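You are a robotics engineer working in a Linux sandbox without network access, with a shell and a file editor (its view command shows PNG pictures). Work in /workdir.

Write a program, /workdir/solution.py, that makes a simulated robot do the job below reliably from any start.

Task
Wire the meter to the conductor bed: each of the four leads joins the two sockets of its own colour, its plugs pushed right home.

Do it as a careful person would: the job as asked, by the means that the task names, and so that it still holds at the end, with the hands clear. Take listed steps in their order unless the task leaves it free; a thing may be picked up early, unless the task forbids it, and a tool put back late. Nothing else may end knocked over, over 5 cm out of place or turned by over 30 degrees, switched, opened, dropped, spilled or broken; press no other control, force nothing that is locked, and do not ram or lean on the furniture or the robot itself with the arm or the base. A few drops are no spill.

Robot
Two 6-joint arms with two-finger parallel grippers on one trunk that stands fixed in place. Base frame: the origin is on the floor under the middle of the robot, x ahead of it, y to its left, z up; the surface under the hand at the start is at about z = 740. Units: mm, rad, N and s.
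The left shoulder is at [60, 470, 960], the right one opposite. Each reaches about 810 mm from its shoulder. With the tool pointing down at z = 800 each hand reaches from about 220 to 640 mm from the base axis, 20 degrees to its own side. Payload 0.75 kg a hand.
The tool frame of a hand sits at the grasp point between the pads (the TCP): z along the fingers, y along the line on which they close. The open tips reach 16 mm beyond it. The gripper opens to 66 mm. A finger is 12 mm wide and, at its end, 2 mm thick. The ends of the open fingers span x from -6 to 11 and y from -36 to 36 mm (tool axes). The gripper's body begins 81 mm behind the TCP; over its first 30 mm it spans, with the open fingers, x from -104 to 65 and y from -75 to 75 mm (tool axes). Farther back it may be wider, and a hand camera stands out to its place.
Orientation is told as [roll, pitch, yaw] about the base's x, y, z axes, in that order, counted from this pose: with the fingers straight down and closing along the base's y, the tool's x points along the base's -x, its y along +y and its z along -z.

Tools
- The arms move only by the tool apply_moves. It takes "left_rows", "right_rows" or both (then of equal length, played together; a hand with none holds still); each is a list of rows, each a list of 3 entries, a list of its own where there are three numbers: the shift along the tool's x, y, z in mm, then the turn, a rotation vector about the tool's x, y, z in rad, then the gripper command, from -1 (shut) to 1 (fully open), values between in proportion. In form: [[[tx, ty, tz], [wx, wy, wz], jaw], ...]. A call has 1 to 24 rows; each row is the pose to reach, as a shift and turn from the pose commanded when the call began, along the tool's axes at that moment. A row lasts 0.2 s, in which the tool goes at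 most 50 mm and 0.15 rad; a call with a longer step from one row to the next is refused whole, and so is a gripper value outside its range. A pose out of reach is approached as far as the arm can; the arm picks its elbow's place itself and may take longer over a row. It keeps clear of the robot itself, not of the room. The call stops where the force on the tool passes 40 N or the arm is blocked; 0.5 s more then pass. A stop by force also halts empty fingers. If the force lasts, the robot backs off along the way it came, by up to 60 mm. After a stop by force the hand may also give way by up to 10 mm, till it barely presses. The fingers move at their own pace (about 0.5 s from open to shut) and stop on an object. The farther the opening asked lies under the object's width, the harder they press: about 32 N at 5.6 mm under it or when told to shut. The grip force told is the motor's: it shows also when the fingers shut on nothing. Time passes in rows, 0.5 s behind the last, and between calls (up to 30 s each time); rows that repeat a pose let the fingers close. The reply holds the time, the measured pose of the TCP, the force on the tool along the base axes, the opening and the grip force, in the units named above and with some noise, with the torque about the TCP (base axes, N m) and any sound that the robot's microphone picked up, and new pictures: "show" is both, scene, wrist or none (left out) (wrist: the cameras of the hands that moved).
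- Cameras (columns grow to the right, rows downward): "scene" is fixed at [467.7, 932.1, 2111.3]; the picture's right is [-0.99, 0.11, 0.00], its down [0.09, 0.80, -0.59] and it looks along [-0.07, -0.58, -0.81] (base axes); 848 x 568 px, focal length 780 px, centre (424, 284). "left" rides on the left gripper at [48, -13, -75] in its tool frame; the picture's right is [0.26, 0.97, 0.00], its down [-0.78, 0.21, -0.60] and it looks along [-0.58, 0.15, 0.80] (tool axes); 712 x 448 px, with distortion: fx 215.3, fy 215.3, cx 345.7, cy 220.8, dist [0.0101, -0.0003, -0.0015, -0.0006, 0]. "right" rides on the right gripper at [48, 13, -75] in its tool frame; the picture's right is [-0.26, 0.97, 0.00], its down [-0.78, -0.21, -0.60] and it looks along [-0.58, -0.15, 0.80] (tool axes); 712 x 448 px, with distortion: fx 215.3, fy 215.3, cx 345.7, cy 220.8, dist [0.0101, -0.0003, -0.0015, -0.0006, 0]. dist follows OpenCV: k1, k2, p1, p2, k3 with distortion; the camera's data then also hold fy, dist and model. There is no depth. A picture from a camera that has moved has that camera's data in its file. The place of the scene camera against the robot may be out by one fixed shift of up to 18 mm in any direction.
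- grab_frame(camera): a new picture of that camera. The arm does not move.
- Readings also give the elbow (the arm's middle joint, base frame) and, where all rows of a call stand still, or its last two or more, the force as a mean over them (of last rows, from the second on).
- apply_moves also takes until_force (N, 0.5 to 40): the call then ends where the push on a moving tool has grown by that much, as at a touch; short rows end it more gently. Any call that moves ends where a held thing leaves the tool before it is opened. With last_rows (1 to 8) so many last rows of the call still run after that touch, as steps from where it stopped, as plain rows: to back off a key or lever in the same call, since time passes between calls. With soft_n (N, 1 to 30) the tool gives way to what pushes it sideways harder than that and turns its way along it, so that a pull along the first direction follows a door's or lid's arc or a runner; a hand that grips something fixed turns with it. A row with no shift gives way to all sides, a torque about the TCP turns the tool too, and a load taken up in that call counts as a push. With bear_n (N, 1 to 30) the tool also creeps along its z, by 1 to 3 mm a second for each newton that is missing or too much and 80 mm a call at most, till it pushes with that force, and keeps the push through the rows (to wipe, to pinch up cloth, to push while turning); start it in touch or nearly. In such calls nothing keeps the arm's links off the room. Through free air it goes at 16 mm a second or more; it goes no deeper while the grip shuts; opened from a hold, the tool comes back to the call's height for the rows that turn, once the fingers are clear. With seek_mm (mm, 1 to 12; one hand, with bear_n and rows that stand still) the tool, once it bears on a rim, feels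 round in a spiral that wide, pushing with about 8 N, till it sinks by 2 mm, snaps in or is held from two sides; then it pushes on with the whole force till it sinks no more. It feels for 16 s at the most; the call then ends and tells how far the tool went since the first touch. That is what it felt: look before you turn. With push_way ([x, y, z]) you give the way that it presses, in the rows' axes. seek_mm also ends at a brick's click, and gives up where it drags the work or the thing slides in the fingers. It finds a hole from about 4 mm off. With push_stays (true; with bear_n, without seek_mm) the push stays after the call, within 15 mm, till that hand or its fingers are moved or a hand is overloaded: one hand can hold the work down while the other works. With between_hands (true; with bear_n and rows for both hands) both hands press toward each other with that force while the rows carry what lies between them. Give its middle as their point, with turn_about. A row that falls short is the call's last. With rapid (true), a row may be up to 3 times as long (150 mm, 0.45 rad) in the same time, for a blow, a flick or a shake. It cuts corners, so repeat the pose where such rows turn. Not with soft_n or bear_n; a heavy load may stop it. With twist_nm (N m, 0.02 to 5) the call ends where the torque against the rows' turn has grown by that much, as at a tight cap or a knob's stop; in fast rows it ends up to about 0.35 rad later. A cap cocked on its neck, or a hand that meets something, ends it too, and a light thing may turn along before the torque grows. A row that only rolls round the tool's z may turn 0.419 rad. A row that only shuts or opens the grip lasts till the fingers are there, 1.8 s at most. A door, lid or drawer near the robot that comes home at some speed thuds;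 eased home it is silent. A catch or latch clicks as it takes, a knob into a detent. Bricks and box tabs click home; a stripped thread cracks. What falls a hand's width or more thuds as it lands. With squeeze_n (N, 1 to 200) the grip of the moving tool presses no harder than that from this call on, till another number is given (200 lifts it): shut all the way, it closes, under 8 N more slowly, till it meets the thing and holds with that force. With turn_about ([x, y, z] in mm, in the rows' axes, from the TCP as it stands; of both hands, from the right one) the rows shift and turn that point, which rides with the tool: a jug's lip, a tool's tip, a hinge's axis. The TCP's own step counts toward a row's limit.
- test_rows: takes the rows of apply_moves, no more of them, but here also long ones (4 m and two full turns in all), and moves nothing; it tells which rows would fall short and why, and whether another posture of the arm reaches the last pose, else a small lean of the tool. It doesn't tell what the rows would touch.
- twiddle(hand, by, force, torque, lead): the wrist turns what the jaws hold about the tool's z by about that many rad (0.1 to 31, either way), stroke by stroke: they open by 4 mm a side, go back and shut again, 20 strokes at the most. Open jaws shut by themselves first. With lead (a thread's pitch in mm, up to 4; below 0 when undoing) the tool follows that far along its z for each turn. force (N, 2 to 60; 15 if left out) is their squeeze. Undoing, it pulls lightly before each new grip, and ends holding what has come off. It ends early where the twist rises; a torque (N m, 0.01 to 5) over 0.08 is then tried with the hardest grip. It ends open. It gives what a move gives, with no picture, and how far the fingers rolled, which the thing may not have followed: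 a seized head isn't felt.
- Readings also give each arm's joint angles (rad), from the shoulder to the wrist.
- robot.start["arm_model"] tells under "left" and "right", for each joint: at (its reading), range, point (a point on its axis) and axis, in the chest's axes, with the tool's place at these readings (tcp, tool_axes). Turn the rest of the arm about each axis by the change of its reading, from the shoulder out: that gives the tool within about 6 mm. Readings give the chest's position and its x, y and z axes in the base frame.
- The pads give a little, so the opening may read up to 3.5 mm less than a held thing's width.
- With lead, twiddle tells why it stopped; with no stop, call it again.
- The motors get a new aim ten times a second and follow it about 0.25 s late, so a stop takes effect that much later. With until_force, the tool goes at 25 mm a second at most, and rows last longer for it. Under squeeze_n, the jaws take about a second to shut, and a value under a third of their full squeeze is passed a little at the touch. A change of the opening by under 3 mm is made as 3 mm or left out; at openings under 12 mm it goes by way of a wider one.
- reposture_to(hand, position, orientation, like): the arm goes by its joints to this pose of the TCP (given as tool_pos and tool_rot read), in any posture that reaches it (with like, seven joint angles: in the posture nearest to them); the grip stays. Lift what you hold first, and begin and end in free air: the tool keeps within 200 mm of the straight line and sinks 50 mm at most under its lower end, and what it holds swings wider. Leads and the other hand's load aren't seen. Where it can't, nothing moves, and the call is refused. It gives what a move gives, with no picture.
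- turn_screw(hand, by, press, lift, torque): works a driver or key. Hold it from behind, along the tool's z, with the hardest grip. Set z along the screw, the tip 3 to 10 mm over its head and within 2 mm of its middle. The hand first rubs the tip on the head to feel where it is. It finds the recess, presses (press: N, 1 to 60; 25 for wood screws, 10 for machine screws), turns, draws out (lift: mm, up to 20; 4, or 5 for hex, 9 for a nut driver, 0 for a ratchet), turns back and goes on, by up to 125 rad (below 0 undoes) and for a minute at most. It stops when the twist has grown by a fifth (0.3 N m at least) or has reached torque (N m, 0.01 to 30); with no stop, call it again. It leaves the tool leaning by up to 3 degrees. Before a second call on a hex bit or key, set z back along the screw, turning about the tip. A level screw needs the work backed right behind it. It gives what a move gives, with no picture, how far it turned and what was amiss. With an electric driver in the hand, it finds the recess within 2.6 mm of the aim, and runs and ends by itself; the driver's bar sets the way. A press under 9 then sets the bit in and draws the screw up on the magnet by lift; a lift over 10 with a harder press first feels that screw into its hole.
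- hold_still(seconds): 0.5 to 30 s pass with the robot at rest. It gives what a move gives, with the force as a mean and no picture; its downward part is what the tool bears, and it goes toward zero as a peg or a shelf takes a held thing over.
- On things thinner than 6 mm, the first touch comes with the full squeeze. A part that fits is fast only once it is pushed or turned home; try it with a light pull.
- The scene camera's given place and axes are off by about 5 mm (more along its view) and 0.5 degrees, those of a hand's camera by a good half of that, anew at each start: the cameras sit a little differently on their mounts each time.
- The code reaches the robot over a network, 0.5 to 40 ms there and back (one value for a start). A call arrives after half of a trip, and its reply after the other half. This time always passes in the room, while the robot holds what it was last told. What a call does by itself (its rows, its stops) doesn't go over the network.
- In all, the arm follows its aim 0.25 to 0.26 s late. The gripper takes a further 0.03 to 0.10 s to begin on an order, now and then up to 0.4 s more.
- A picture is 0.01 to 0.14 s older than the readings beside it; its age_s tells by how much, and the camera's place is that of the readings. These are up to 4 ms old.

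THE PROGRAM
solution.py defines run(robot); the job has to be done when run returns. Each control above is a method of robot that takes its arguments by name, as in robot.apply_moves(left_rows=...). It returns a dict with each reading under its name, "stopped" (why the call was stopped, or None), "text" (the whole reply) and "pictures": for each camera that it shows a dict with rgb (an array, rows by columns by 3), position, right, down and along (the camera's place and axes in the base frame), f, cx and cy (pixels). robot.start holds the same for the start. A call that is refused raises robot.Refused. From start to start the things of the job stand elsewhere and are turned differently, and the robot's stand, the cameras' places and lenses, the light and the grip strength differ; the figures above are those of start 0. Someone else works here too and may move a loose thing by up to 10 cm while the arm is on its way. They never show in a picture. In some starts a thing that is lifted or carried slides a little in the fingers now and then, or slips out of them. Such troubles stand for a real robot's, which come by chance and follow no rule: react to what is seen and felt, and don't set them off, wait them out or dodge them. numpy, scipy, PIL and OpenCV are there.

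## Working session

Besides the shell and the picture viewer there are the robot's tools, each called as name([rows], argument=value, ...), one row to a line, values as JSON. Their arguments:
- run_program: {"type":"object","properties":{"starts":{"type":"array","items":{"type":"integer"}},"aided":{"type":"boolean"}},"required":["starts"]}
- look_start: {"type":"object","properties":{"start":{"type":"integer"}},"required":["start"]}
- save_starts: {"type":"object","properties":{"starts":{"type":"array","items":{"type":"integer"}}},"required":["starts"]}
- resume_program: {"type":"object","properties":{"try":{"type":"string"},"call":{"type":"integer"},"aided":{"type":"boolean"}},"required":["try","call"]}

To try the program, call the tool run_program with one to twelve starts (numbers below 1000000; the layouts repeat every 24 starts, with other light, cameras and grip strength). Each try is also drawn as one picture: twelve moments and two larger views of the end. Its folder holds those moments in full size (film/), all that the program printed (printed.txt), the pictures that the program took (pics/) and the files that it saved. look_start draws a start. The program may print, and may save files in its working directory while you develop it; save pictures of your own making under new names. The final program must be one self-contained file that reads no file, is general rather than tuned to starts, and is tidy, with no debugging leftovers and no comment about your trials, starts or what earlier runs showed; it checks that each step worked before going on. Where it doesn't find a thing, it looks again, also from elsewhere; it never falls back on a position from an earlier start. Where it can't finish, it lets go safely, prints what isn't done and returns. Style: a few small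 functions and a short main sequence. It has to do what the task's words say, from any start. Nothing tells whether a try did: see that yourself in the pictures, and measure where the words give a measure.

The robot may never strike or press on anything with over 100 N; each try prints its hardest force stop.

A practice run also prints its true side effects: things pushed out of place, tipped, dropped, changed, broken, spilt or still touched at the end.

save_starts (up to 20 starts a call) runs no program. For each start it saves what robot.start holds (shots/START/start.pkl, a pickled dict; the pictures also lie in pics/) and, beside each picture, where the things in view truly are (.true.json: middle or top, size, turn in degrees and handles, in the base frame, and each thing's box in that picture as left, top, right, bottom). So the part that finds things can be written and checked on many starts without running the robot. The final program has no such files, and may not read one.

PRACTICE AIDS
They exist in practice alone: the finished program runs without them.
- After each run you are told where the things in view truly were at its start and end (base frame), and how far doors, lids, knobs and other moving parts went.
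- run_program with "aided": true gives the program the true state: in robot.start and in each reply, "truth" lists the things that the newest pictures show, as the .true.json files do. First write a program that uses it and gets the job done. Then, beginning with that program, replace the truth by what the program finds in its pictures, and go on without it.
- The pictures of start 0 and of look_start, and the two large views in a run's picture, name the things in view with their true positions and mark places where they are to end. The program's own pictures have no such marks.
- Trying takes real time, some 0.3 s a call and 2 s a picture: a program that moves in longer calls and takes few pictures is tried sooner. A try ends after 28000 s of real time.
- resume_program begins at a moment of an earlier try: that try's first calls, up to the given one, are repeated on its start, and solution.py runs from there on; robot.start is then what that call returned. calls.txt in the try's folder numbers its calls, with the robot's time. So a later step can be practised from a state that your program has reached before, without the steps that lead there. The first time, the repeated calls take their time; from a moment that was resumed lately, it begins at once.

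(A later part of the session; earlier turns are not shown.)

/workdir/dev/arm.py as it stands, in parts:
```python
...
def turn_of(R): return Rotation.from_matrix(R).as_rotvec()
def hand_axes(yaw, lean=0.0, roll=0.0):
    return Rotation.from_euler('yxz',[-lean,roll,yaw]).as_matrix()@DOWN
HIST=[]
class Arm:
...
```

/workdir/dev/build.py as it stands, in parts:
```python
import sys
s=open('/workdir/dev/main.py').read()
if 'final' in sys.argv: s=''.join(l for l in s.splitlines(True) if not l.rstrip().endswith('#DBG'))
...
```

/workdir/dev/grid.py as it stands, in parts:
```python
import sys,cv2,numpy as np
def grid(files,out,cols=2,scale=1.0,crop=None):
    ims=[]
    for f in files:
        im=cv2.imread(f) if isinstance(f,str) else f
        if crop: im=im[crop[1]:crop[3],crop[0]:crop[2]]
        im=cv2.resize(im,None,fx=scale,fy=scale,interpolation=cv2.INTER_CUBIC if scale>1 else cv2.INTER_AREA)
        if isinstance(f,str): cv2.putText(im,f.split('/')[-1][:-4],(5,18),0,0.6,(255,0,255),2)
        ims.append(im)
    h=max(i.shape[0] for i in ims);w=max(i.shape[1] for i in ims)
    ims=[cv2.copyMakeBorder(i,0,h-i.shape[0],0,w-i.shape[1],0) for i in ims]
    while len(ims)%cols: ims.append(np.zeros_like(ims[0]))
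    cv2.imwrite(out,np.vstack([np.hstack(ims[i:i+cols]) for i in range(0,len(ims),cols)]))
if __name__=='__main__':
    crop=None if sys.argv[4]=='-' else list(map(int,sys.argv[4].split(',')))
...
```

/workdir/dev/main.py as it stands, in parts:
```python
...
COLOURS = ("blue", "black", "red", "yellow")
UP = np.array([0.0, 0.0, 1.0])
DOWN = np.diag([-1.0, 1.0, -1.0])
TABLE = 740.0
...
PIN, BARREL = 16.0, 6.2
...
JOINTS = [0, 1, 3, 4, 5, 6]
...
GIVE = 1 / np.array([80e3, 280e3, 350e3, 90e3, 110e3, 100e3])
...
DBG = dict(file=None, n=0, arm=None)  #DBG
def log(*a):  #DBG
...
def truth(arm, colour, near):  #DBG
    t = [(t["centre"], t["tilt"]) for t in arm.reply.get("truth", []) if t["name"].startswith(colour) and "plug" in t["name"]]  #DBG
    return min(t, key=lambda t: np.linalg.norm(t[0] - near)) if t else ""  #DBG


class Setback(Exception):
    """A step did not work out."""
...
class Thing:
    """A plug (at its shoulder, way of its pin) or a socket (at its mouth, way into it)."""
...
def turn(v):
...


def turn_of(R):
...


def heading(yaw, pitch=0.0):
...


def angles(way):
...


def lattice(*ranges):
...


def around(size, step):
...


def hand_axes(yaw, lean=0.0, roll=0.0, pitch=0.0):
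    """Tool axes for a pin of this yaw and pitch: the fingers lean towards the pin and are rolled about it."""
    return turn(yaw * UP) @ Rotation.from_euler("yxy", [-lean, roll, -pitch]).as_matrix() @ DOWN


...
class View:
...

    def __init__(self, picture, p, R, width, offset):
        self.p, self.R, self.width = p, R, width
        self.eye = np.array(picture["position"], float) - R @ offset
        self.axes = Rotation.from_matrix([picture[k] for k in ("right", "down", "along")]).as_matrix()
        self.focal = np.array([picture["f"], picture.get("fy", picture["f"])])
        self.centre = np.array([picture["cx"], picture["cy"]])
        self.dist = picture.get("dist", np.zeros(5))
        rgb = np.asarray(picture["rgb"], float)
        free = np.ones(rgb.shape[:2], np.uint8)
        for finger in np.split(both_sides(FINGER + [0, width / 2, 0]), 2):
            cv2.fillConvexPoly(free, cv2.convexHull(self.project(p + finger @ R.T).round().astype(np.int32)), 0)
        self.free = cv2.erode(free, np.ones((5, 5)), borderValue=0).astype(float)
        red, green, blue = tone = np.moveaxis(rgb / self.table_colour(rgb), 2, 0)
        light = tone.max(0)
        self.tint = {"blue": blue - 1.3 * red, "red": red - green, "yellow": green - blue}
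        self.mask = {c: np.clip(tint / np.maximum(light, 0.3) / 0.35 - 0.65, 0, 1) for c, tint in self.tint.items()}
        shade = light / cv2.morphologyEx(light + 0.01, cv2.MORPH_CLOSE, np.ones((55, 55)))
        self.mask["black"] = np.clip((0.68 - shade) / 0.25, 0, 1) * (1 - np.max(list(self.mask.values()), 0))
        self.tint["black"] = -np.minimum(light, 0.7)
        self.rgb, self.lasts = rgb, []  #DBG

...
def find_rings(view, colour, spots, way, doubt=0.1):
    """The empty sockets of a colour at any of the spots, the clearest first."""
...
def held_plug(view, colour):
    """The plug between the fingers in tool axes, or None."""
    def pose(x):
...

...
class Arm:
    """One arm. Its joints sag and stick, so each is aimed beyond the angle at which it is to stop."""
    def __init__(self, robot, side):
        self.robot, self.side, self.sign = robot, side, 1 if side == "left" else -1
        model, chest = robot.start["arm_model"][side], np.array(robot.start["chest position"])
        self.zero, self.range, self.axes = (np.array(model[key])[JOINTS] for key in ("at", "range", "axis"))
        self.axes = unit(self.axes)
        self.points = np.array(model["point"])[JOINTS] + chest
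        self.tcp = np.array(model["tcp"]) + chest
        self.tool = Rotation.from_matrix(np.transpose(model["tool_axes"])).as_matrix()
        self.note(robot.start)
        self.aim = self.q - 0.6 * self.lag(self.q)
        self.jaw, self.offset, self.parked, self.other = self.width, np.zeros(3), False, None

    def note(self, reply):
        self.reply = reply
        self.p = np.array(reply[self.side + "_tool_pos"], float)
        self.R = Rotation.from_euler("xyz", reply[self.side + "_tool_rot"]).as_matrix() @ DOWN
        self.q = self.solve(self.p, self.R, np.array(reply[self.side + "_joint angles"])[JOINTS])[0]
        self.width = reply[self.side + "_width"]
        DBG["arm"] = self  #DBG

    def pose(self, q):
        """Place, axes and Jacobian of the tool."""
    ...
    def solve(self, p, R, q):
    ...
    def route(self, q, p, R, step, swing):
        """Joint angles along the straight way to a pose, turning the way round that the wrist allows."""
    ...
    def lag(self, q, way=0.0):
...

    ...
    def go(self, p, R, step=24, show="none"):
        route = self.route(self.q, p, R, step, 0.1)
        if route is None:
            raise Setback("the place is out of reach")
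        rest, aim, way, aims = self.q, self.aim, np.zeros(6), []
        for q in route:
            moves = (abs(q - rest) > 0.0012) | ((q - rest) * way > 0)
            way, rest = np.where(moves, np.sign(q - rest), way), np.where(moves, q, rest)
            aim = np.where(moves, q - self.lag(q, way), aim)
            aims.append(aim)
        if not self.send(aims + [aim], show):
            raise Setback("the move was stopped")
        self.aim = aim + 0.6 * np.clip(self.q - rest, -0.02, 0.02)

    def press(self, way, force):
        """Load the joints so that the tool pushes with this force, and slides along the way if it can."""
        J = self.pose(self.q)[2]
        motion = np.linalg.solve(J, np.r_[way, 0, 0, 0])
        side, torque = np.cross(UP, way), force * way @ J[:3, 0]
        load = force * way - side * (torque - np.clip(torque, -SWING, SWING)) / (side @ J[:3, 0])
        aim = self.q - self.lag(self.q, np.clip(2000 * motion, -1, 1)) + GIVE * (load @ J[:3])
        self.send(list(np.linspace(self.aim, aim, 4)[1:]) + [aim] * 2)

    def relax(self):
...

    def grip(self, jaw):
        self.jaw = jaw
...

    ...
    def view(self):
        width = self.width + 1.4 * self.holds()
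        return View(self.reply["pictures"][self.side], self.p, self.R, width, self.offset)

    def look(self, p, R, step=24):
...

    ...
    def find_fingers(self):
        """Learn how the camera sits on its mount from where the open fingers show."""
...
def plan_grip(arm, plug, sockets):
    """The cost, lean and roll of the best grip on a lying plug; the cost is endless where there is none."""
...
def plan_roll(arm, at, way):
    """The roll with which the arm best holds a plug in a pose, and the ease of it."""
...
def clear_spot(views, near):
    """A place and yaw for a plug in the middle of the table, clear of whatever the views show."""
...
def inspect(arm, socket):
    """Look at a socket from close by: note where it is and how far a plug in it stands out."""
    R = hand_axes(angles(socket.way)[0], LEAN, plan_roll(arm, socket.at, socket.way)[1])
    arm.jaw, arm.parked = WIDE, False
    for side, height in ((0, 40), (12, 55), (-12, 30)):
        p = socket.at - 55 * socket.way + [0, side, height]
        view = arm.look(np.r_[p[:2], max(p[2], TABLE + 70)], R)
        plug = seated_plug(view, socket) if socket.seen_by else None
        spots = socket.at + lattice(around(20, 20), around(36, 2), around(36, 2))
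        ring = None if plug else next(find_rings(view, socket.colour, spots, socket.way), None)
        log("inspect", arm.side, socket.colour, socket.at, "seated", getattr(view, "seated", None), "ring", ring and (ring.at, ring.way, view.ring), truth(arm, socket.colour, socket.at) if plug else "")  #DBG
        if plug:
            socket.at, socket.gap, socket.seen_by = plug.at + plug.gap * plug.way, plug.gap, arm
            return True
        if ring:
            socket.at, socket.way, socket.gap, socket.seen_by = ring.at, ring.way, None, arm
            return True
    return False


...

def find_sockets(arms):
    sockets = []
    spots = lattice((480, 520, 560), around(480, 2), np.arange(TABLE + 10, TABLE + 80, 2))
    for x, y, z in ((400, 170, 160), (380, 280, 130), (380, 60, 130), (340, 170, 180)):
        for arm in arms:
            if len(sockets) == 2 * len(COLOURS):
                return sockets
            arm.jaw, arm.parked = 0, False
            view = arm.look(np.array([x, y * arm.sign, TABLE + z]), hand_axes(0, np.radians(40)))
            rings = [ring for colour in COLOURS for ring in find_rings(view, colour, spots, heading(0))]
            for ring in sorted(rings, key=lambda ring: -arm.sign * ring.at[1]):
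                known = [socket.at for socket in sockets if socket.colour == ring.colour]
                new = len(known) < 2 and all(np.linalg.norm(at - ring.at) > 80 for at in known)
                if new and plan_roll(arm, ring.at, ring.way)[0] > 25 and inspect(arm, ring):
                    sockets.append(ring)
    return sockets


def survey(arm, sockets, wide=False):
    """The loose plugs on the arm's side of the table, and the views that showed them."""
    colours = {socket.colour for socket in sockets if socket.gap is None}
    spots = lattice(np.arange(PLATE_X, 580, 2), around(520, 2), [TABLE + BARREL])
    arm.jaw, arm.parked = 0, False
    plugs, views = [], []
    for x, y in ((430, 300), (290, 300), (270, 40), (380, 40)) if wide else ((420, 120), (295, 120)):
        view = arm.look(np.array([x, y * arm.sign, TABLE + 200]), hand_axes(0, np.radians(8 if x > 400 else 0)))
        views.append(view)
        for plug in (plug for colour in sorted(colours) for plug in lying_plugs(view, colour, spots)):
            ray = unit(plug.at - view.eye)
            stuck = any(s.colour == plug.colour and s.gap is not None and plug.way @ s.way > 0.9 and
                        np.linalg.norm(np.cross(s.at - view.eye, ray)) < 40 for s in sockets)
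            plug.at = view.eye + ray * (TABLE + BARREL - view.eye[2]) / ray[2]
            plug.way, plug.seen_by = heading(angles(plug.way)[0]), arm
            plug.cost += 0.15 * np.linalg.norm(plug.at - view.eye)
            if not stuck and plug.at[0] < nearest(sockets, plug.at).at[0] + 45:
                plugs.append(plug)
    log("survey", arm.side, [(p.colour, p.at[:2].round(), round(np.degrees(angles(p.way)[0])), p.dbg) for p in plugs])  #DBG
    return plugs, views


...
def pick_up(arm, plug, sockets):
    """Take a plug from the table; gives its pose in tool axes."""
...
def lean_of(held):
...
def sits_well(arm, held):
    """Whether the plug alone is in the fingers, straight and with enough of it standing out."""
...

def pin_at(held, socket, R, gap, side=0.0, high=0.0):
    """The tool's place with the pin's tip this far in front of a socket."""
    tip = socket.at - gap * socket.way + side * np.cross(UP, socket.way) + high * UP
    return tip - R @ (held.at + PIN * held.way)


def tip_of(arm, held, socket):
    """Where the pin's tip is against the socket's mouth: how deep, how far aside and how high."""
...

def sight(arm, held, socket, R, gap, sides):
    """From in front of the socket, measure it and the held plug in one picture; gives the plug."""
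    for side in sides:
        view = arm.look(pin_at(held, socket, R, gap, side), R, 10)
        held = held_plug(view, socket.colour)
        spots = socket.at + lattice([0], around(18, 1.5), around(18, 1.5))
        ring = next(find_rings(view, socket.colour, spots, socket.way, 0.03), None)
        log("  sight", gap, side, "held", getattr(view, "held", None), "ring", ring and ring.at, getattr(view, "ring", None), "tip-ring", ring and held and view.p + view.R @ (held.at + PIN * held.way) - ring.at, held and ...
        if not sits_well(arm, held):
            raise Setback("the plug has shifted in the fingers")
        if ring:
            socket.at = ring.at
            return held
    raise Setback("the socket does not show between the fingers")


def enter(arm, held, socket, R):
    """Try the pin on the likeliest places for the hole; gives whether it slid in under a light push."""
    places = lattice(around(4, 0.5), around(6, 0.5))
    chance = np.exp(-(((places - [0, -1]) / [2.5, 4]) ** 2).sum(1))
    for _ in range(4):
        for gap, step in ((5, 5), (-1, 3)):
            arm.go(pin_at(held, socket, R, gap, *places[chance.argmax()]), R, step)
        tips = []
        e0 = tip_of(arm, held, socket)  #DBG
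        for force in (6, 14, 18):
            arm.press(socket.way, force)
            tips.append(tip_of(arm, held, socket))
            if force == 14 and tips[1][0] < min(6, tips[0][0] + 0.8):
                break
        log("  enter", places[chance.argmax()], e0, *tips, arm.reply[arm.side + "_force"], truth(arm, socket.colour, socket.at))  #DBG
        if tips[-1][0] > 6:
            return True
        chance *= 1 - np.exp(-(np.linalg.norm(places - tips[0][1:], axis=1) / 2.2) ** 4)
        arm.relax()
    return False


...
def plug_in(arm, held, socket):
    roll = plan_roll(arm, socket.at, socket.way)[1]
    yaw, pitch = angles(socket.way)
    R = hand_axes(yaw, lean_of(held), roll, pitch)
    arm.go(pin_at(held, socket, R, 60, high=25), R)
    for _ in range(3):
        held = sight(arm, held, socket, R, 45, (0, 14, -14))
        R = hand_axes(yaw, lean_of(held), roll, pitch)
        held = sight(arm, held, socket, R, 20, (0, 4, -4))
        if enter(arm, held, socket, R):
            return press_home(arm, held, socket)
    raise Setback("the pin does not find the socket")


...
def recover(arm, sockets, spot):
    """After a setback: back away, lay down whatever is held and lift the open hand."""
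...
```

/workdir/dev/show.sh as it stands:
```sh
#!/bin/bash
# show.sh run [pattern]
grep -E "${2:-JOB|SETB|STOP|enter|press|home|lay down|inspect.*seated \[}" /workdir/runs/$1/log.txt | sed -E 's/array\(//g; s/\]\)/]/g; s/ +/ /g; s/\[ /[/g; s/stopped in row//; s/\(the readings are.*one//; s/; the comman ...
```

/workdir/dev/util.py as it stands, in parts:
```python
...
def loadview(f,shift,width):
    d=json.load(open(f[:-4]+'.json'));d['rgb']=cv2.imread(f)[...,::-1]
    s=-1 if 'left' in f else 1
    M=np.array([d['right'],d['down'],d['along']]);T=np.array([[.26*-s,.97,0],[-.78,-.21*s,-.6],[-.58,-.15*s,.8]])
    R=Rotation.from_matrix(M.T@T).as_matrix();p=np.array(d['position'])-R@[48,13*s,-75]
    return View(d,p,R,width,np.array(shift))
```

```bash
cd /workdir && cp dev/main.py dev/main_019.py && python3 - <<'E'
s=open('dev/main.py').read()
def rep(a,b,n=1):
    global s
    assert s.count(a)==n,(a,s.count(a))
    s=s.replace(a,b)
rep('''    def __init__(self, picture, p, R, width, offset):
        self.p, self.R, self.width = p, R, width
        self.eye = np.array(picture["position"], float) - R @ offset
        self.axes = Rotation.from_matrix([picture[k] for k in ("right", "down", "along")]).as_matrix()
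''','''    def __init__(self, picture, p, R, width, offset, skew):
        self.p, self.R, self.width = p, R, width
        self.eye = p + (picture["position"] - p) @ skew - R @ offset
        self.axes = Rotation.from_matrix([picture[k] for k in ("right", "down", "along")]).as_matrix() @ skew
''')
rep('''        self.note(robot.start)
''','''        self.offset, self.skew = np.zeros(3), np.eye(3)  # how the camera's place and the hand's axes are misread
        self.note(robot.start)
''')
rep("self.jaw, self.offset, self.parked, self.other = self.width, np.zeros(3), False, None","self.jaw, self.parked, self.other = self.width, False, None")
rep('''        self.R = Rotation.from_euler("xyz", reply[self.side + "_tool_rot"]).as_matrix() @ DOWN
        self.q = self.solve(self.p, self.R, np.array(reply[self.side + "_joint angles"])[JOINTS])[0]
        self.width = reply[self.side + "_width"]
''','''        R = Rotation.from_euler("xyz", reply[self.side + "_tool_rot"]).as_matrix() @ DOWN
        self.q = self.solve(self.p, R, np.array(reply[self.side + "_joint angles"])[JOINTS])[0]
        self.R, self.width = self.skew.T @ R, reply[self.side + "_width"]
''')
rep("route = self.route(self.q, p, R, step, 0.1)","route = self.route(self.q, p, self.skew @ R, step, 0.1)")
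rep('''self.p, self.R, width, self.offset)
''','''self.p, self.R, width, self.offset, self.skew)

    def trim(self, ring, way):
        """Learn how the hand's axes are misread from a ring that is known to face this way; gives its place."""
        slant = turn(np.cross(way, ring.way))
        self.skew, self.R = self.skew @ slant, slant.T @ self.R
        return self.p + (ring.at - self.p) @ slant
''')
rep('''    def press(self, way, force):
        """Load the joints so that the tool pushes with this force, and slides along the way if it can."""
        J = self.pose(self.q)[2]
''','''    def press(self, way, force, down=0.0, line=None):
        """Load the joints so that the tool pushes with this force, and slides along the way if it can."""
        q = self.q
        if line is not None:
            q = self.solve(line[0] + (self.p - line[0]) @ way * way, self.skew @ line[1], q)[0]
        J = self.pose(q)[2]
''')
rep('''        aim = self.q - self.lag(self.q, np.clip(2000 * motion, -1, 1)) + GIVE * (load @ J[:3])
''','''        aim = q - self.lag(q, np.clip(2000 * motion, -1, 1)) + GIVE * ((load - down * UP) @ J[:3])
''')
rep("socket.at, socket.way, socket.gap, socket.seen_by = ring.at, ring.way, None, arm","socket.at, socket.gap, socket.seen_by = arm.trim(ring, socket.way), None, arm")
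a=s.index("def find_sockets(arms):");b=s.index("def survey(")
s=s[:a]+'''def find_sockets(arms):
    """All sockets that can be found. They stand in one row, which tells the way into them."""
    sockets = []
    spots = lattice((450, 490, 530, 570), around(540, 2), np.arange(TABLE + 10, TABLE + 80, 2))
    for x, y, z in ((370, 170, 160), (360, 330, 150), (360, 40, 140), (400, 240, 130), (320, 420, 150), (420, 100, 150)):
        for arm in arms if len(sockets) < 2 * len(COLOURS) else []:
            arm.jaw, arm.parked = 0, False
            view = arm.look(np.array([x, y * arm.sign, TABLE + z]), hand_axes(0, np.radians(40)))
            rings = [ring for colour in COLOURS for ring in find_rings(view, colour, spots, heading(0))]
            log("rings", arm.side, [(r.colour, r.at.round()) for r in rings])  #DBG
            for ring in sorted(rings, key=lambda ring: -arm.sign * ring.at[1]):
                known = [socket.at for socket in sockets if socket.colour == ring.colour]
                socket = Thing(ring.colour, ring.at, heading(0))
                new = len(known) < 2 and all(np.linalg.norm(at - ring.at) > 100 for at in known)
                if new and plan_roll(arm, socket.at, socket.way)[0] > 25 and inspect(arm, socket):
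                    sockets.append(socket)
    if len(sockets) > 3:
        x, y, _ = np.transpose([socket.at for socket in sockets])
        for socket in sockets:
            socket.way = heading(-np.arctan(np.polyfit(y, x, 1)[0]))
    log("sockets", [(s.colour, s.at.round()) for s in sockets], sockets[0].way)  #DBG
    return sockets


'''+s[b:]
a=s.index("def sight(");b=s.index("def enter(")
s=s[:a]+'''def sight(arm, held, socket, gap, sides):
    """From in front of the socket, measure it and the held plug in one picture; gives the plug."""
    R = aligned(arm, held, socket)
    for side in sides:
        view = arm.look(pin_at(held, socket, R, gap, side), R, 10)
        held = held_plug(view, held.colour)
        spots = socket.at + lattice([0], around(0.7 * gap, 1.5), around(0.7 * gap, 1.5))
        ring = next(find_rings(view, socket.colour, spots, socket.way, 0.1 if gap > 30 else 0.01), None)
        log("  sight", gap, side, "held", getattr(view, "held", None), "ring", ring and ring.at, ring and ring.way - socket.way, getattr(view, "ring", None), "tip-ring", ring and held and view.p + view.R @ (held.at + PIN * held.way) - ring.at, held and view.R @ held.way - socket.way, held and truth(arm, held.colour, socket.at))  #DBG
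        if not sits_well(arm, held):
            raise Setback("the plug has shifted in the fingers")
        if ring:
            socket.at = arm.trim(ring, socket.way)
            return held
    raise Setback("the socket does not show between the fingers")


'''+s[b:]
rep('''def pin_at(''','''def aligned(arm, held, socket):
    """The tool's axes that put the held plug in line with a socket."""
    return hand_axes(angles(socket.way)[0], lean_of(held), plan_roll(arm, socket.at, socket.way)[1])


def pin_at(''')
rep('''    roll = plan_roll(arm, socket.at, socket.way)[1]
    yaw, pitch = angles(socket.way)
    R = hand_axes(yaw, lean_of(held), roll, pitch)
    arm.go(pin_at(held, socket, R, 60, high=25), R)
    for _ in range(3):
        held = sight(arm, held, socket, R, 45, (0, 14, -14))
        R = hand_axes(yaw, lean_of(held), roll, pitch)
        held = sight(arm, held, socket, R, 20, (0, 4, -4))
''','''    R = aligned(arm, held, socket)
    arm.go(pin_at(held, socket, R, 60, high=25), R)
    for _ in range(3):
        held = sight(arm, held, socket, 45, (0, 14, -14))
        held = sight(arm, held, socket, 20, (0, 4, -4))
        R = aligned(arm, held, socket)
''')
rep('''def hand_axes(yaw, lean=0.0, roll=0.0, pitch=0.0):
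    """Tool axes for a pin of this yaw and pitch: the fingers lean towards the pin and are rolled about it."""
    return turn(yaw * UP) @ Rotation.from_euler("yxy", [-lean, roll, -pitch]).as_matrix() @ DOWN''','''def hand_axes(yaw, lean=0.0, roll=0.0):
    """Tool axes for a level pin of this yaw: the fingers lean towards the pin and are rolled about it."""
    return Rotation.from_euler("yxz", [-lean, roll, yaw]).as_matrix() @ DOWN''')
rep('''t = [(t["centre"], t["tilt"]) for t''','''t = [(t["centre"], t["tilt"], t.get("yaw")) for t''')
open('dev/main.py','w').write(s)
E
sed -i 's/r\[side+._width.\],shift)/r[side+"_width"],shift,np.eye(3))/; s/width,np.array(shift))/width,np.array(shift),np.eye(3))/' dev/util.py
cat > dev/e6.py <<'E'
def regrip(arm):
    arm.relax(); arm.grip(17); arm.grip(0)
def variant(name, arm, held, socket, first):
    w=socket.way
    def go(f,**k):
        arm.press(w,f,**k)
        log("   P",name,f,k.get('down',0),tip_of(arm,held,socket),arm.reply[arm.side+"_force"],arm.reply.get("heard"),truth(arm,held.colour,socket.at))
        return bool(arm.reply.get("heard"))
    line=(arm.p-0.8*UP,aligned(arm,held,socket))
    steps={'A':[(21,{}),(23,{}),(25,{}),(27,{})],
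           'B':[(21,dict(down=3)),(23,dict(down=5)),(25,dict(down=7)),(27,dict(down=9))],
           'C':[(21,dict(line=line)),(23,dict(line=line,down=2)),(25,dict(line=line,down=4)),(27,dict(line=line,down=6))],
           'D':[(21,{}),(23,{}),(25,{}),(27,{})]}[name]
    if name=='D': regrip(arm)
    for f,k in steps:
        if go(f,**k): return f
        if arm.reply['stopped']: break
    regrip(arm)
    for f in (21,24,27):
        if go(f): return 100+f
    return 999
def run(robot):
    arms = left, right = Arm(robot, "left"), Arm(robot, "right")
    left.other, right.other = right, left
    for arm in arms: arm.find_fingers()
    sockets = find_sockets(arms)
    n=int(abs(left.offset[0])*1000)
    for arm,until in ((left,400),(right,760)):
        mine=[s for s in sockets if plan_roll(arm,s.at,s.way)[0]>15]
        held=None
        while arm.reply['time']<until:
            try:
                if held is None:
                    plugs,views=survey(arm,sockets)
                    spot=clear_spot(views,np.array([350,0,746]))
                    plug=min(plugs,key=lambda p:plan_grip(arm,p,sockets)[0]+p.cost+100*(p.at[0]>sockets[0].at[0]-60))
                    held=pick_up(arm,plug,sockets)
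                    if not sits_well(arm,held): raise Setback('bad grip')
                n+=1
                socket=mine[(n//2)%len(mine)]
                log("JOB",arm.side,held.colour,socket.colour,socket.at,'skew',turn_of(arm.skew))
                R=aligned(arm,held,socket)
                arm.go(pin_at(held,socket,R,55,high=10),R)
                held=sight(arm,held,socket,45,(0,14,-14))
                held=sight(arm,held,socket,20,(0,4,-4))
                R=aligned(arm,held,socket)
                if enter(arm,held,socket,R):
                    name='ABCD'[(n+n//len(mine)//2)%4]
                    log("RESULT",name,arm.side,socket.colour,socket.at[1].round(),variant(name,arm,held,socket,None))
                    arm.relax()
                    for f in (10,14,18,22):
                        arm.press(-socket.way,f)
                        if tip_of(arm,held,socket)[0]<-2: break
                arm.go(pin_at(held,socket,R,50),R,10)
            except Setback as e:
                log('SETBACK',e); held=None
                recover(arm,sockets,spot)
        recover(arm,sockets,spot)
E
sed -i 's/truth(arm, socket.colour, socket.at))  #DBG\n        if tips/X/' dev/main.py
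python3 - <<'E'
s=open('/workdir/dev/main.py').read()
s=s.replace('''arm.reply[arm.side + "_force"], truth(arm, socket.colour, socket.at))  #DBG
        if tips''','''arm.reply[arm.side + "_force"], truth(arm, held.colour, socket.at))  #DBG
        if tips''').replace("places - [0, -1]","places - [0, 0]")
open('/workdir/dev/main.py','w').write(s)
E
cat dev/main.py dev/e6.py > solution.py && python3 -m py_compile solution.py
```

```text
(no output)
```

run_program(starts=[1,19,0,7], aided=true)

```text
start 1: the program ran to its end; ended at 789 s after 522 calls; force stops 3, the hardest at 40 N; side effects: none; picture: runs/020_start1/film.png
truly, at the start (base frame, mm): blue meter lead middle [289.0, 219.0, 747.0]; blue banana plug middle [351.0, 76.0, 746.0], turned -44.0 degrees; blue banana plug middle [396.0, 105.0, 746.0], turned 179.0 degrees; red meter lead middle [333.0, 289.0, 743.0]; red banana plug middle [245.0, 155.0, 746.0], turned 38.0 degrees; red banana plug middle [295.0, 134.0, 746.0], turned 131.0 degrees; black meter lead middle [433.0, -275.0, 743.0]; black banana plug middle [353.0, -148.0, 746.0], turned -3.0 degrees; black banana plug middle [397.0, -116.0, 746.0], turned -102.0 degrees; yellow meter lead middle [234.0, -146.0, 743.0]; yellow banana plug middle [247.0, 13.0, 746.0], turned -78.0 degrees; yellow banana plug middle [299.0, -1.0, 746.0], turned -44.0 degrees
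truly, at the end (base frame, mm): blue meter lead middle [296.0, 69.0, 744.0]; blue banana plug middle [451.0, -13.0, 746.0], turned 159.0 degrees; blue banana plug middle [384.0, -7.0, 746.0], turned -158.0 degrees; red meter lead middle [333.0, 289.0, 743.0]; red banana plug middle [244.0, 156.0, 746.0], turned 161.0 degrees; red banana plug middle [295.0, 134.0, 746.0], turned 152.0 degrees; black meter lead middle [236.0, -121.0, 743.0]; black banana plug middle [306.0, -24.0, 747.0], turned 6.0 degrees; black banana plug middle [438.0, -106.0, 746.0], turned 137.0 degrees; yellow meter lead middle [310.0, -54.0, 744.0]; yellow banana plug middle [230.0, 40.0, 746.0], turned -177.0 degrees; yellow banana plug middle [376.0, 122.0, 746.0], turned 89.0 degrees

start 19: the program crashed; ended at 31 s after 12 calls; force stops 1, the hardest at 40 N; side effects: none; picture: runs/020_start19/film.png
truly, at the start (base frame, mm): blue meter lead middle [363.0, 361.0, 743.0]; blue banana plug middle [291.0, 215.0, 746.0], turned -109.0 degrees; blue banana plug middle [361.0, 202.0, 746.0], turned -7.0 degrees; red meter lead middle [288.0, 295.0, 743.0]; red banana plug middle [266.0, 138.0, 746.0], turned 25.0 degrees; red banana plug middle [320.0, 139.0, 746.0], turned 162.0 degrees; black meter lead middle [446.0, -228.0, 743.0]; black banana plug middle [387.0, -95.0, 746.0], turned 1.0 degrees; black banana plug middle [432.0, -66.0, 746.0], turned -115.0 degrees; yellow meter lead middle [331.0, -109.0, 743.0]; yellow banana plug middle [242.0, 16.0, 746.0], turned -24.0 degrees; yellow banana plug middle [286.0, 47.0, 746.0], turned -22.0 degrees
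truly, at the end (base frame, mm): blue meter lead middle [363.0, 361.0, 743.0]; blue banana plug middle [291.0, 215.0, 746.0], turned -109.0 degrees; blue banana plug middle [361.0, 202.0, 746.0], turned -7.0 degrees; red meter lead middle [288.0, 295.0, 743.0]; red banana plug middle [266.0, 138.0, 746.0], turned 25.0 degrees; red banana plug middle [320.0, 139.0, 746.0], turned 162.0 degrees; black meter lead middle [446.0, -228.0, 743.0]; black banana plug middle [387.0, -95.0, 746.0], turned 1.0 degrees; black banana plug middle [432.0, -66.0, 746.0], turned -115.0 degrees; yellow meter lead middle [331.0, -109.0, 743.0]
Traceback (most recent call last):
  File "solution.py", line 928, in run
    sockets = find_sockets(arms)
  File "solution.py", line 625, in find_sockets
    if new and plan_roll(arm, socket.at, socket.way)[0] > 25 and inspect(arm, socket):
                                                                 ~~~~~~~^^^^^^^^^^^^^
  File "solution.py", line 593, in inspect
    view = arm.look(np.r_[p[:2], max(p[2], TABLE + 70)], R)
  File "solution.py", line 483, in look
    self.go(p, R, step, "wrist")
    ~~~~~~~^^^^^^^^^^^^^^^^^^^^^
  File "solution.py", line 447, in go
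    raise Setback("the move was stopped")
<run_path>.Setback: the move was stopped

start 0: the program crashed; ended at 13 s after 5 calls; force stops 1, the hardest at 41 N; side effects: none; picture: runs/020_start0/film.png
truly, at the start (base frame, mm): blue meter lead middle [406.0, 169.0, 743.0]; blue banana plug middle [389.0, 11.0, 746.0], turned 97.0 degrees; blue banana plug middle [443.0, 14.0, 746.0], turned 143.0 degrees; red meter lead middle [227.0, 230.0, 743.0]; red banana plug middle [222.0, 70.0, 746.0], turned 69.0 degrees; red banana plug middle [276.0, 78.0, 746.0], turned 88.0 degrees; black meter lead middle [337.0, -324.0, 744.0]; black banana plug middle [412.0, -182.0, 746.0], turned 54.0 degrees; black banana plug middle [453.0, -215.0, 746.0], turned -171.0 degrees; yellow meter lead middle [335.0, -230.0, 744.0]; yellow banana plug middle [249.0, -94.0, 746.0], turned -153.0 degrees; yellow banana plug middle [300.0, -77.0, 746.0], turned -158.0 degrees
truly, at the end (base frame, mm): blue meter lead middle [406.0, 169.0, 743.0]; blue banana plug middle [389.0, 11.0, 746.0], turned 97.0 degrees; blue banana plug middle [443.0, 14.0, 746.0], turned 143.0 degrees; red meter lead middle [227.0, 230.0, 743.0]; red banana plug middle [276.0, 78.0, 746.0], turned 88.0 degrees; black meter lead middle [337.0, -324.0, 744.0]; black banana plug middle [412.0, -182.0, 746.0], turned 54.0 degrees; black banana plug middle [453.0, -215.0, 746.0], turned -171.0 degrees; yellow meter lead middle [335.0, -230.0, 744.0]; yellow banana plug middle [249.0, -94.0, 746.0], turned -153.0 degrees; yellow banana plug middle [300.0, -77.0, 746.0], turned -158.0 degrees
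Traceback (most recent call last):
  File "solution.py", line 928, in run
    sockets = find_sockets(arms)
  File "solution.py", line 625, in find_sockets
    if new and plan_roll(arm, socket.at, socket.way)[0] > 25 and inspect(arm, socket):
                                                                 ~~~~~~~^^^^^^^^^^^^^
  File "solution.py", line 593, in inspect
    view = arm.look(np.r_[p[:2], max(p[2], TABLE + 70)], R)
  File "solution.py", line 483, in look
    self.go(p, R, step, "wrist")
    ~~~~~~~^^^^^^^^^^^^^^^^^^^^^
  File "solution.py", line 447, in go
    raise Setback("the move was stopped")
<run_path>.Setback: the move was stopped

start 7: the program ran to its end; ended at 808 s after 528 calls; force stops 6, the hardest at 40 N; side effects: ohm red lead a on the floor; ohm red lead b on the floor; picture: runs/020_start7/film.png
truly, at the start (base frame, mm): blue meter lead middle [382.0, 238.0, 743.0]; blue banana plug middle [378.0, 79.0, 746.0], turned 102.0 degrees; blue banana plug middle [431.0, 86.0, 746.0], turned 147.0 degrees; red meter lead middle [240.0, 301.0, 743.0]; red banana plug middle [246.0, 142.0, 746.0], turned 93.0 degrees; red banana plug middle [299.0, 153.0, 746.0], turned 90.0 degrees; black meter lead middle [395.0, -286.0, 743.0]; black banana plug middle [398.0, -127.0, 746.0], turned -56.0 degrees; black banana plug middle [451.0, -137.0, 746.0], turned -144.0 degrees; yellow meter lead middle [276.0, -152.0, 743.0]; yellow banana plug middle [333.0, -4.0, 746.0], turned -95.0 degrees; yellow banana plug middle [379.0, -31.0, 746.0], turned -61.0 degrees
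truly, at the end (base frame, mm): blue meter lead middle [281.0, 98.0, 743.0]; blue banana plug middle [403.0, 36.0, 746.0], turned -112.0 degrees; blue banana plug middle [459.0, 122.0, 746.0], turned -102.0 degrees; red meter lead middle [76.0, 319.0, 4.0]; black meter lead middle [395.0, -286.0, 743.0]; black banana plug middle [398.0, -127.0, 746.0], turned 168.0 degrees; black banana plug middle [451.0, -137.0, 746.0], turned -144.0 degrees; yellow meter lead middle [231.0, -107.0, 741.0]; yellow banana plug middle [307.0, 12.0, 746.0], turned 108.0 degrees; yellow banana plug middle [420.0, -78.0, 746.0], turned 114.0 degrees
```

```bash
cd /workdir; cat runs/020_start0/log.txt runs/020_start19/log.txt | cut -c1-260; dev/show.sh 020_start1 "rings|sockets|RESULT|SETB|STOP" 200;  dev/show.sh 020_start7 "rings|sockets|RESULT|SETB|STOP" 200
```

```text
6 rings left [('blue', array([527., -21., 788.])), ('black', array([525., -68., 790.])), ('black', array([609., 125., 734.])), ('red', array([527.,  77., 785.])), ('red', array([522., 331., 779.])), ('yellow', array([527.,  28., 786.])), ('yellow', array([525.
9 inspect left red [521.93 330.99 778.85] seated None ring (array([522.86, 331.58, 783.57]), array([ 1.  ,  0.02, -0.01]), array([1.  , 1.  , 0.06])) 
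11 inspect left yellow [524.5  231.56 780.7 ] seated None ring (array([523.34, 230.15, 784.43]), array([1.  , 0.  , 0.01]), array([ 1.  ,  1.  , -0.01])) 
13 STOP stopped in row 6 (left hand): the force on the tool passed its limit at 41 N (the readings are from after the stop); the commanded pose is now the measured one [519.2 168.8 817.1]
6 rings left [('blue', array([467.,  76., 785.])), ('black', array([467.,  28., 787.])), ('red', array([467., 174., 780.])), ('red', array([463., 427., 772.])), ('yellow', array([468., 124., 782.])), ('yellow', array([464., 327., 775.]))]
12 inspect left red [463.06 426.91 771.8 ] seated None ring (array([468.26, 430.41, 780.68]), array([ 1.  ,  0.03, -0.03]), array([1.  , 1.  , 0.03])) 
14 inspect left yellow [464.43 327.18 775.35] seated None ring (array([470.58, 328.12, 783.23]), array([ 1.  ,  0.01, -0.  ]), array([ 1.,  1., -0.])) 
16 inspect left red [467.18 173.8  780.11] seated None ring (array([471.9 , 172.7 , 785.34]), array([ 1.,  0., -0.]), array([1.  , 1.  , 0.02])) 
17 inspect left yellow [468.01 124.48 781.66] seated None ring (array([472.08, 121.91, 784.96]), array([ 1.  , -0.  , -0.01]), array([1.  , 0.99, 0.04])) 
19 inspect left blue [467.17  76.   784.61] seated None ring (array([471.74,  72.04, 787.07]), array([ 1.  , -0.01, -0.01]), array([ 1.  ,  0.99, -0.07])) 
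20 inspect left black [467.24  27.86 786.75] seated None ring (array([471.4 ,  22.27, 788.26]), array([ 1.  , -0.  ,  0.02]), array([ 1.  ,  1.  , -0.04])) 
27 rings right [('blue', array([460.,  80., 796.])), ('blue', array([ 463., -118.,  781.])), ('black', array([459.,  31., 794.])), ('black', array([ 457., -216.,  779.])), ('black', array([ 592., -107.,  762.])), ('black', array([ 599., -247.,  750.]))]
31 STOP stopped in row 10 (right hand): the force on the tool passed its limit at 40 N (the readings are from after the stop); the commanded pose is now the measured one [ 514.9 -228.5  830.3]
6 rings left [('blue', [490., 49., 785.]), ('black', [497., 1., 790.]), ('red', [476., 145., 775.]), ('yellow', [484., 97., 779.]), ('yellow', [450., 296., 762.])]
24 rings right [('blue', [483., 12., 790.]), ('blue', [473., -189., 778.]), ('black', [461., -285., 779.]), ('black', [479., -37., 788.]), ('red', [490., 109., 794.]), ('yellow', [487., 62., 791.])]
35 rings left [('red', [482., 133., 805.]), ('red', [482., 385., 779.]), ('yellow', [481., 85., 810.]), ('yellow', [481., 285., 790.])]
44 rings right [('blue', [475., -182., 793.]), ('black', [475., -281., 790.])]
44 sockets [('yellow', [471., 291., 780.]), ('red', [475., 135., 781.]), ('yellow', [475., 83., 782.]), ('blue', [475., 32., 782.]), ('black', [476., -19., 783.]), ('black', [471., -284., 785.]), ('bl
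86 RESULT C left red 135.0 21
112 RESULT D left yellow 84.0 23
134 RESULT A left yellow 84.0 23
162 RESULT B left blue 33.0 21
183 RESULT C left blue 32.0 21
210 RESULT D left black -17.0 23
245 RESULT A left black -17.0 23
278 RESULT B left red 390.0 25
307 RESULT C left red 390.0 23
382 RESULT B left yellow 290.0 27
409 RESULT C left red 134.0 27
470 RESULT D right blue 22.0 23
492 RESULT A right black -27.0 23
514 RESULT B right black -28.0 23
551 RESULT C right black -283.0 25
598 RESULT D right black -284.0 25
622 RESULT A right blue -184.0 23
646 RESULT B right blue -183.0 25
673 STOP  5 (right hand): the force on the tool passed its limit at 40 N  [454.5 66.7 802.4]
679 STOP  4 (right hand): the force on the tool passed its limit at 40 N  [459.4 66.2 802.4]
679 RESULT D right yellow 72.0 124
698 STOP  5 (right hand): the force on the tool passed its limit at 40 N  [461. 67.3 803.1]
698 RESULT A right yellow 72.0 21
708 SETBACK the plug has shifted in the fingers
6 rings left [('blue', [505., -30., 784.]), ('black', [504., -79., 784.]), ('red', [512., 66., 782.]), ('red', [528., 322., 777.]), ('yellow', [511., 16., 781.]), ('yellow', [524., 220., 777.])]
26 rings right [('blue', [527., -37., 784.]), ('blue', [524., -241., 773.]), ('black', [523., -86., 783.]), ('black', [510., -335., 776.]), ('red', [534., 63., 786.]), ('yellow', [532., 14., 784.])]
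32 sockets [('red', [521., 325., 784.]), ('yellow', [521., 226., 785.]), ('red', [521., 69., 785.]), ('yellow', [522., 20., 785.]), ('blue', [522., -30., 788.]), ('black', [520., -80., 788.]), ('black
77 STOP  4 (left hand): the force on the tool passed its limit at 40 N  [504.6 -70. 798.9]
77 RESULT D left black -77.0 25
101 RESULT B left red 326.0 23
125 RESULT C left red 326.0 25
160 RESULT D left yellow 226.0 25
196 RESULT A left yellow 226.0 25
221 RESULT B left red 71.0 23
243 RESULT C left red 70.0 21
254 SETBACK the plug has shifted in the fingers
295 RESULT A left yellow 21.0 21
335 RESULT B left blue -28.0 27
372 STOP  5 (left hand): the force on the tool passed its limit at 40 N  [504.7 -24.2 797.2]
372 RESULT C left blue -28.0 25
461 RESULT A right blue -232.0 23
485 STOP  5 (right hand): the force on the tool passed its limit at 40 N  [502.8 65.6 792.6]
490 RESULT C right red 70.0 121
516 STOP  5 (right hand): the force on the tool passed its limit at 40 N  [505. 67.3 792.6]
522 STOP  2 (right hand): the force on the tool passed its limit at 40 N  [505.6 67.4 792.5]
524 RESULT D right red 71.0 999
547 STOP  5 (right hand): the force on the tool passed its limit at 40 N  [505.4 18.8 791.8]
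552 RESULT A right yellow 23.0 121
595 SETBACK the plug has shifted in the fingers
641 RESULT D right blue -28.0 23
666 RESULT A right black -78.0 25
688 RESULT B right black -77.0 23
720 RESULT C right black -332.0 25
745 RESULT D right black -332.0 23
788 RESULT A right blue -232.0 23
```

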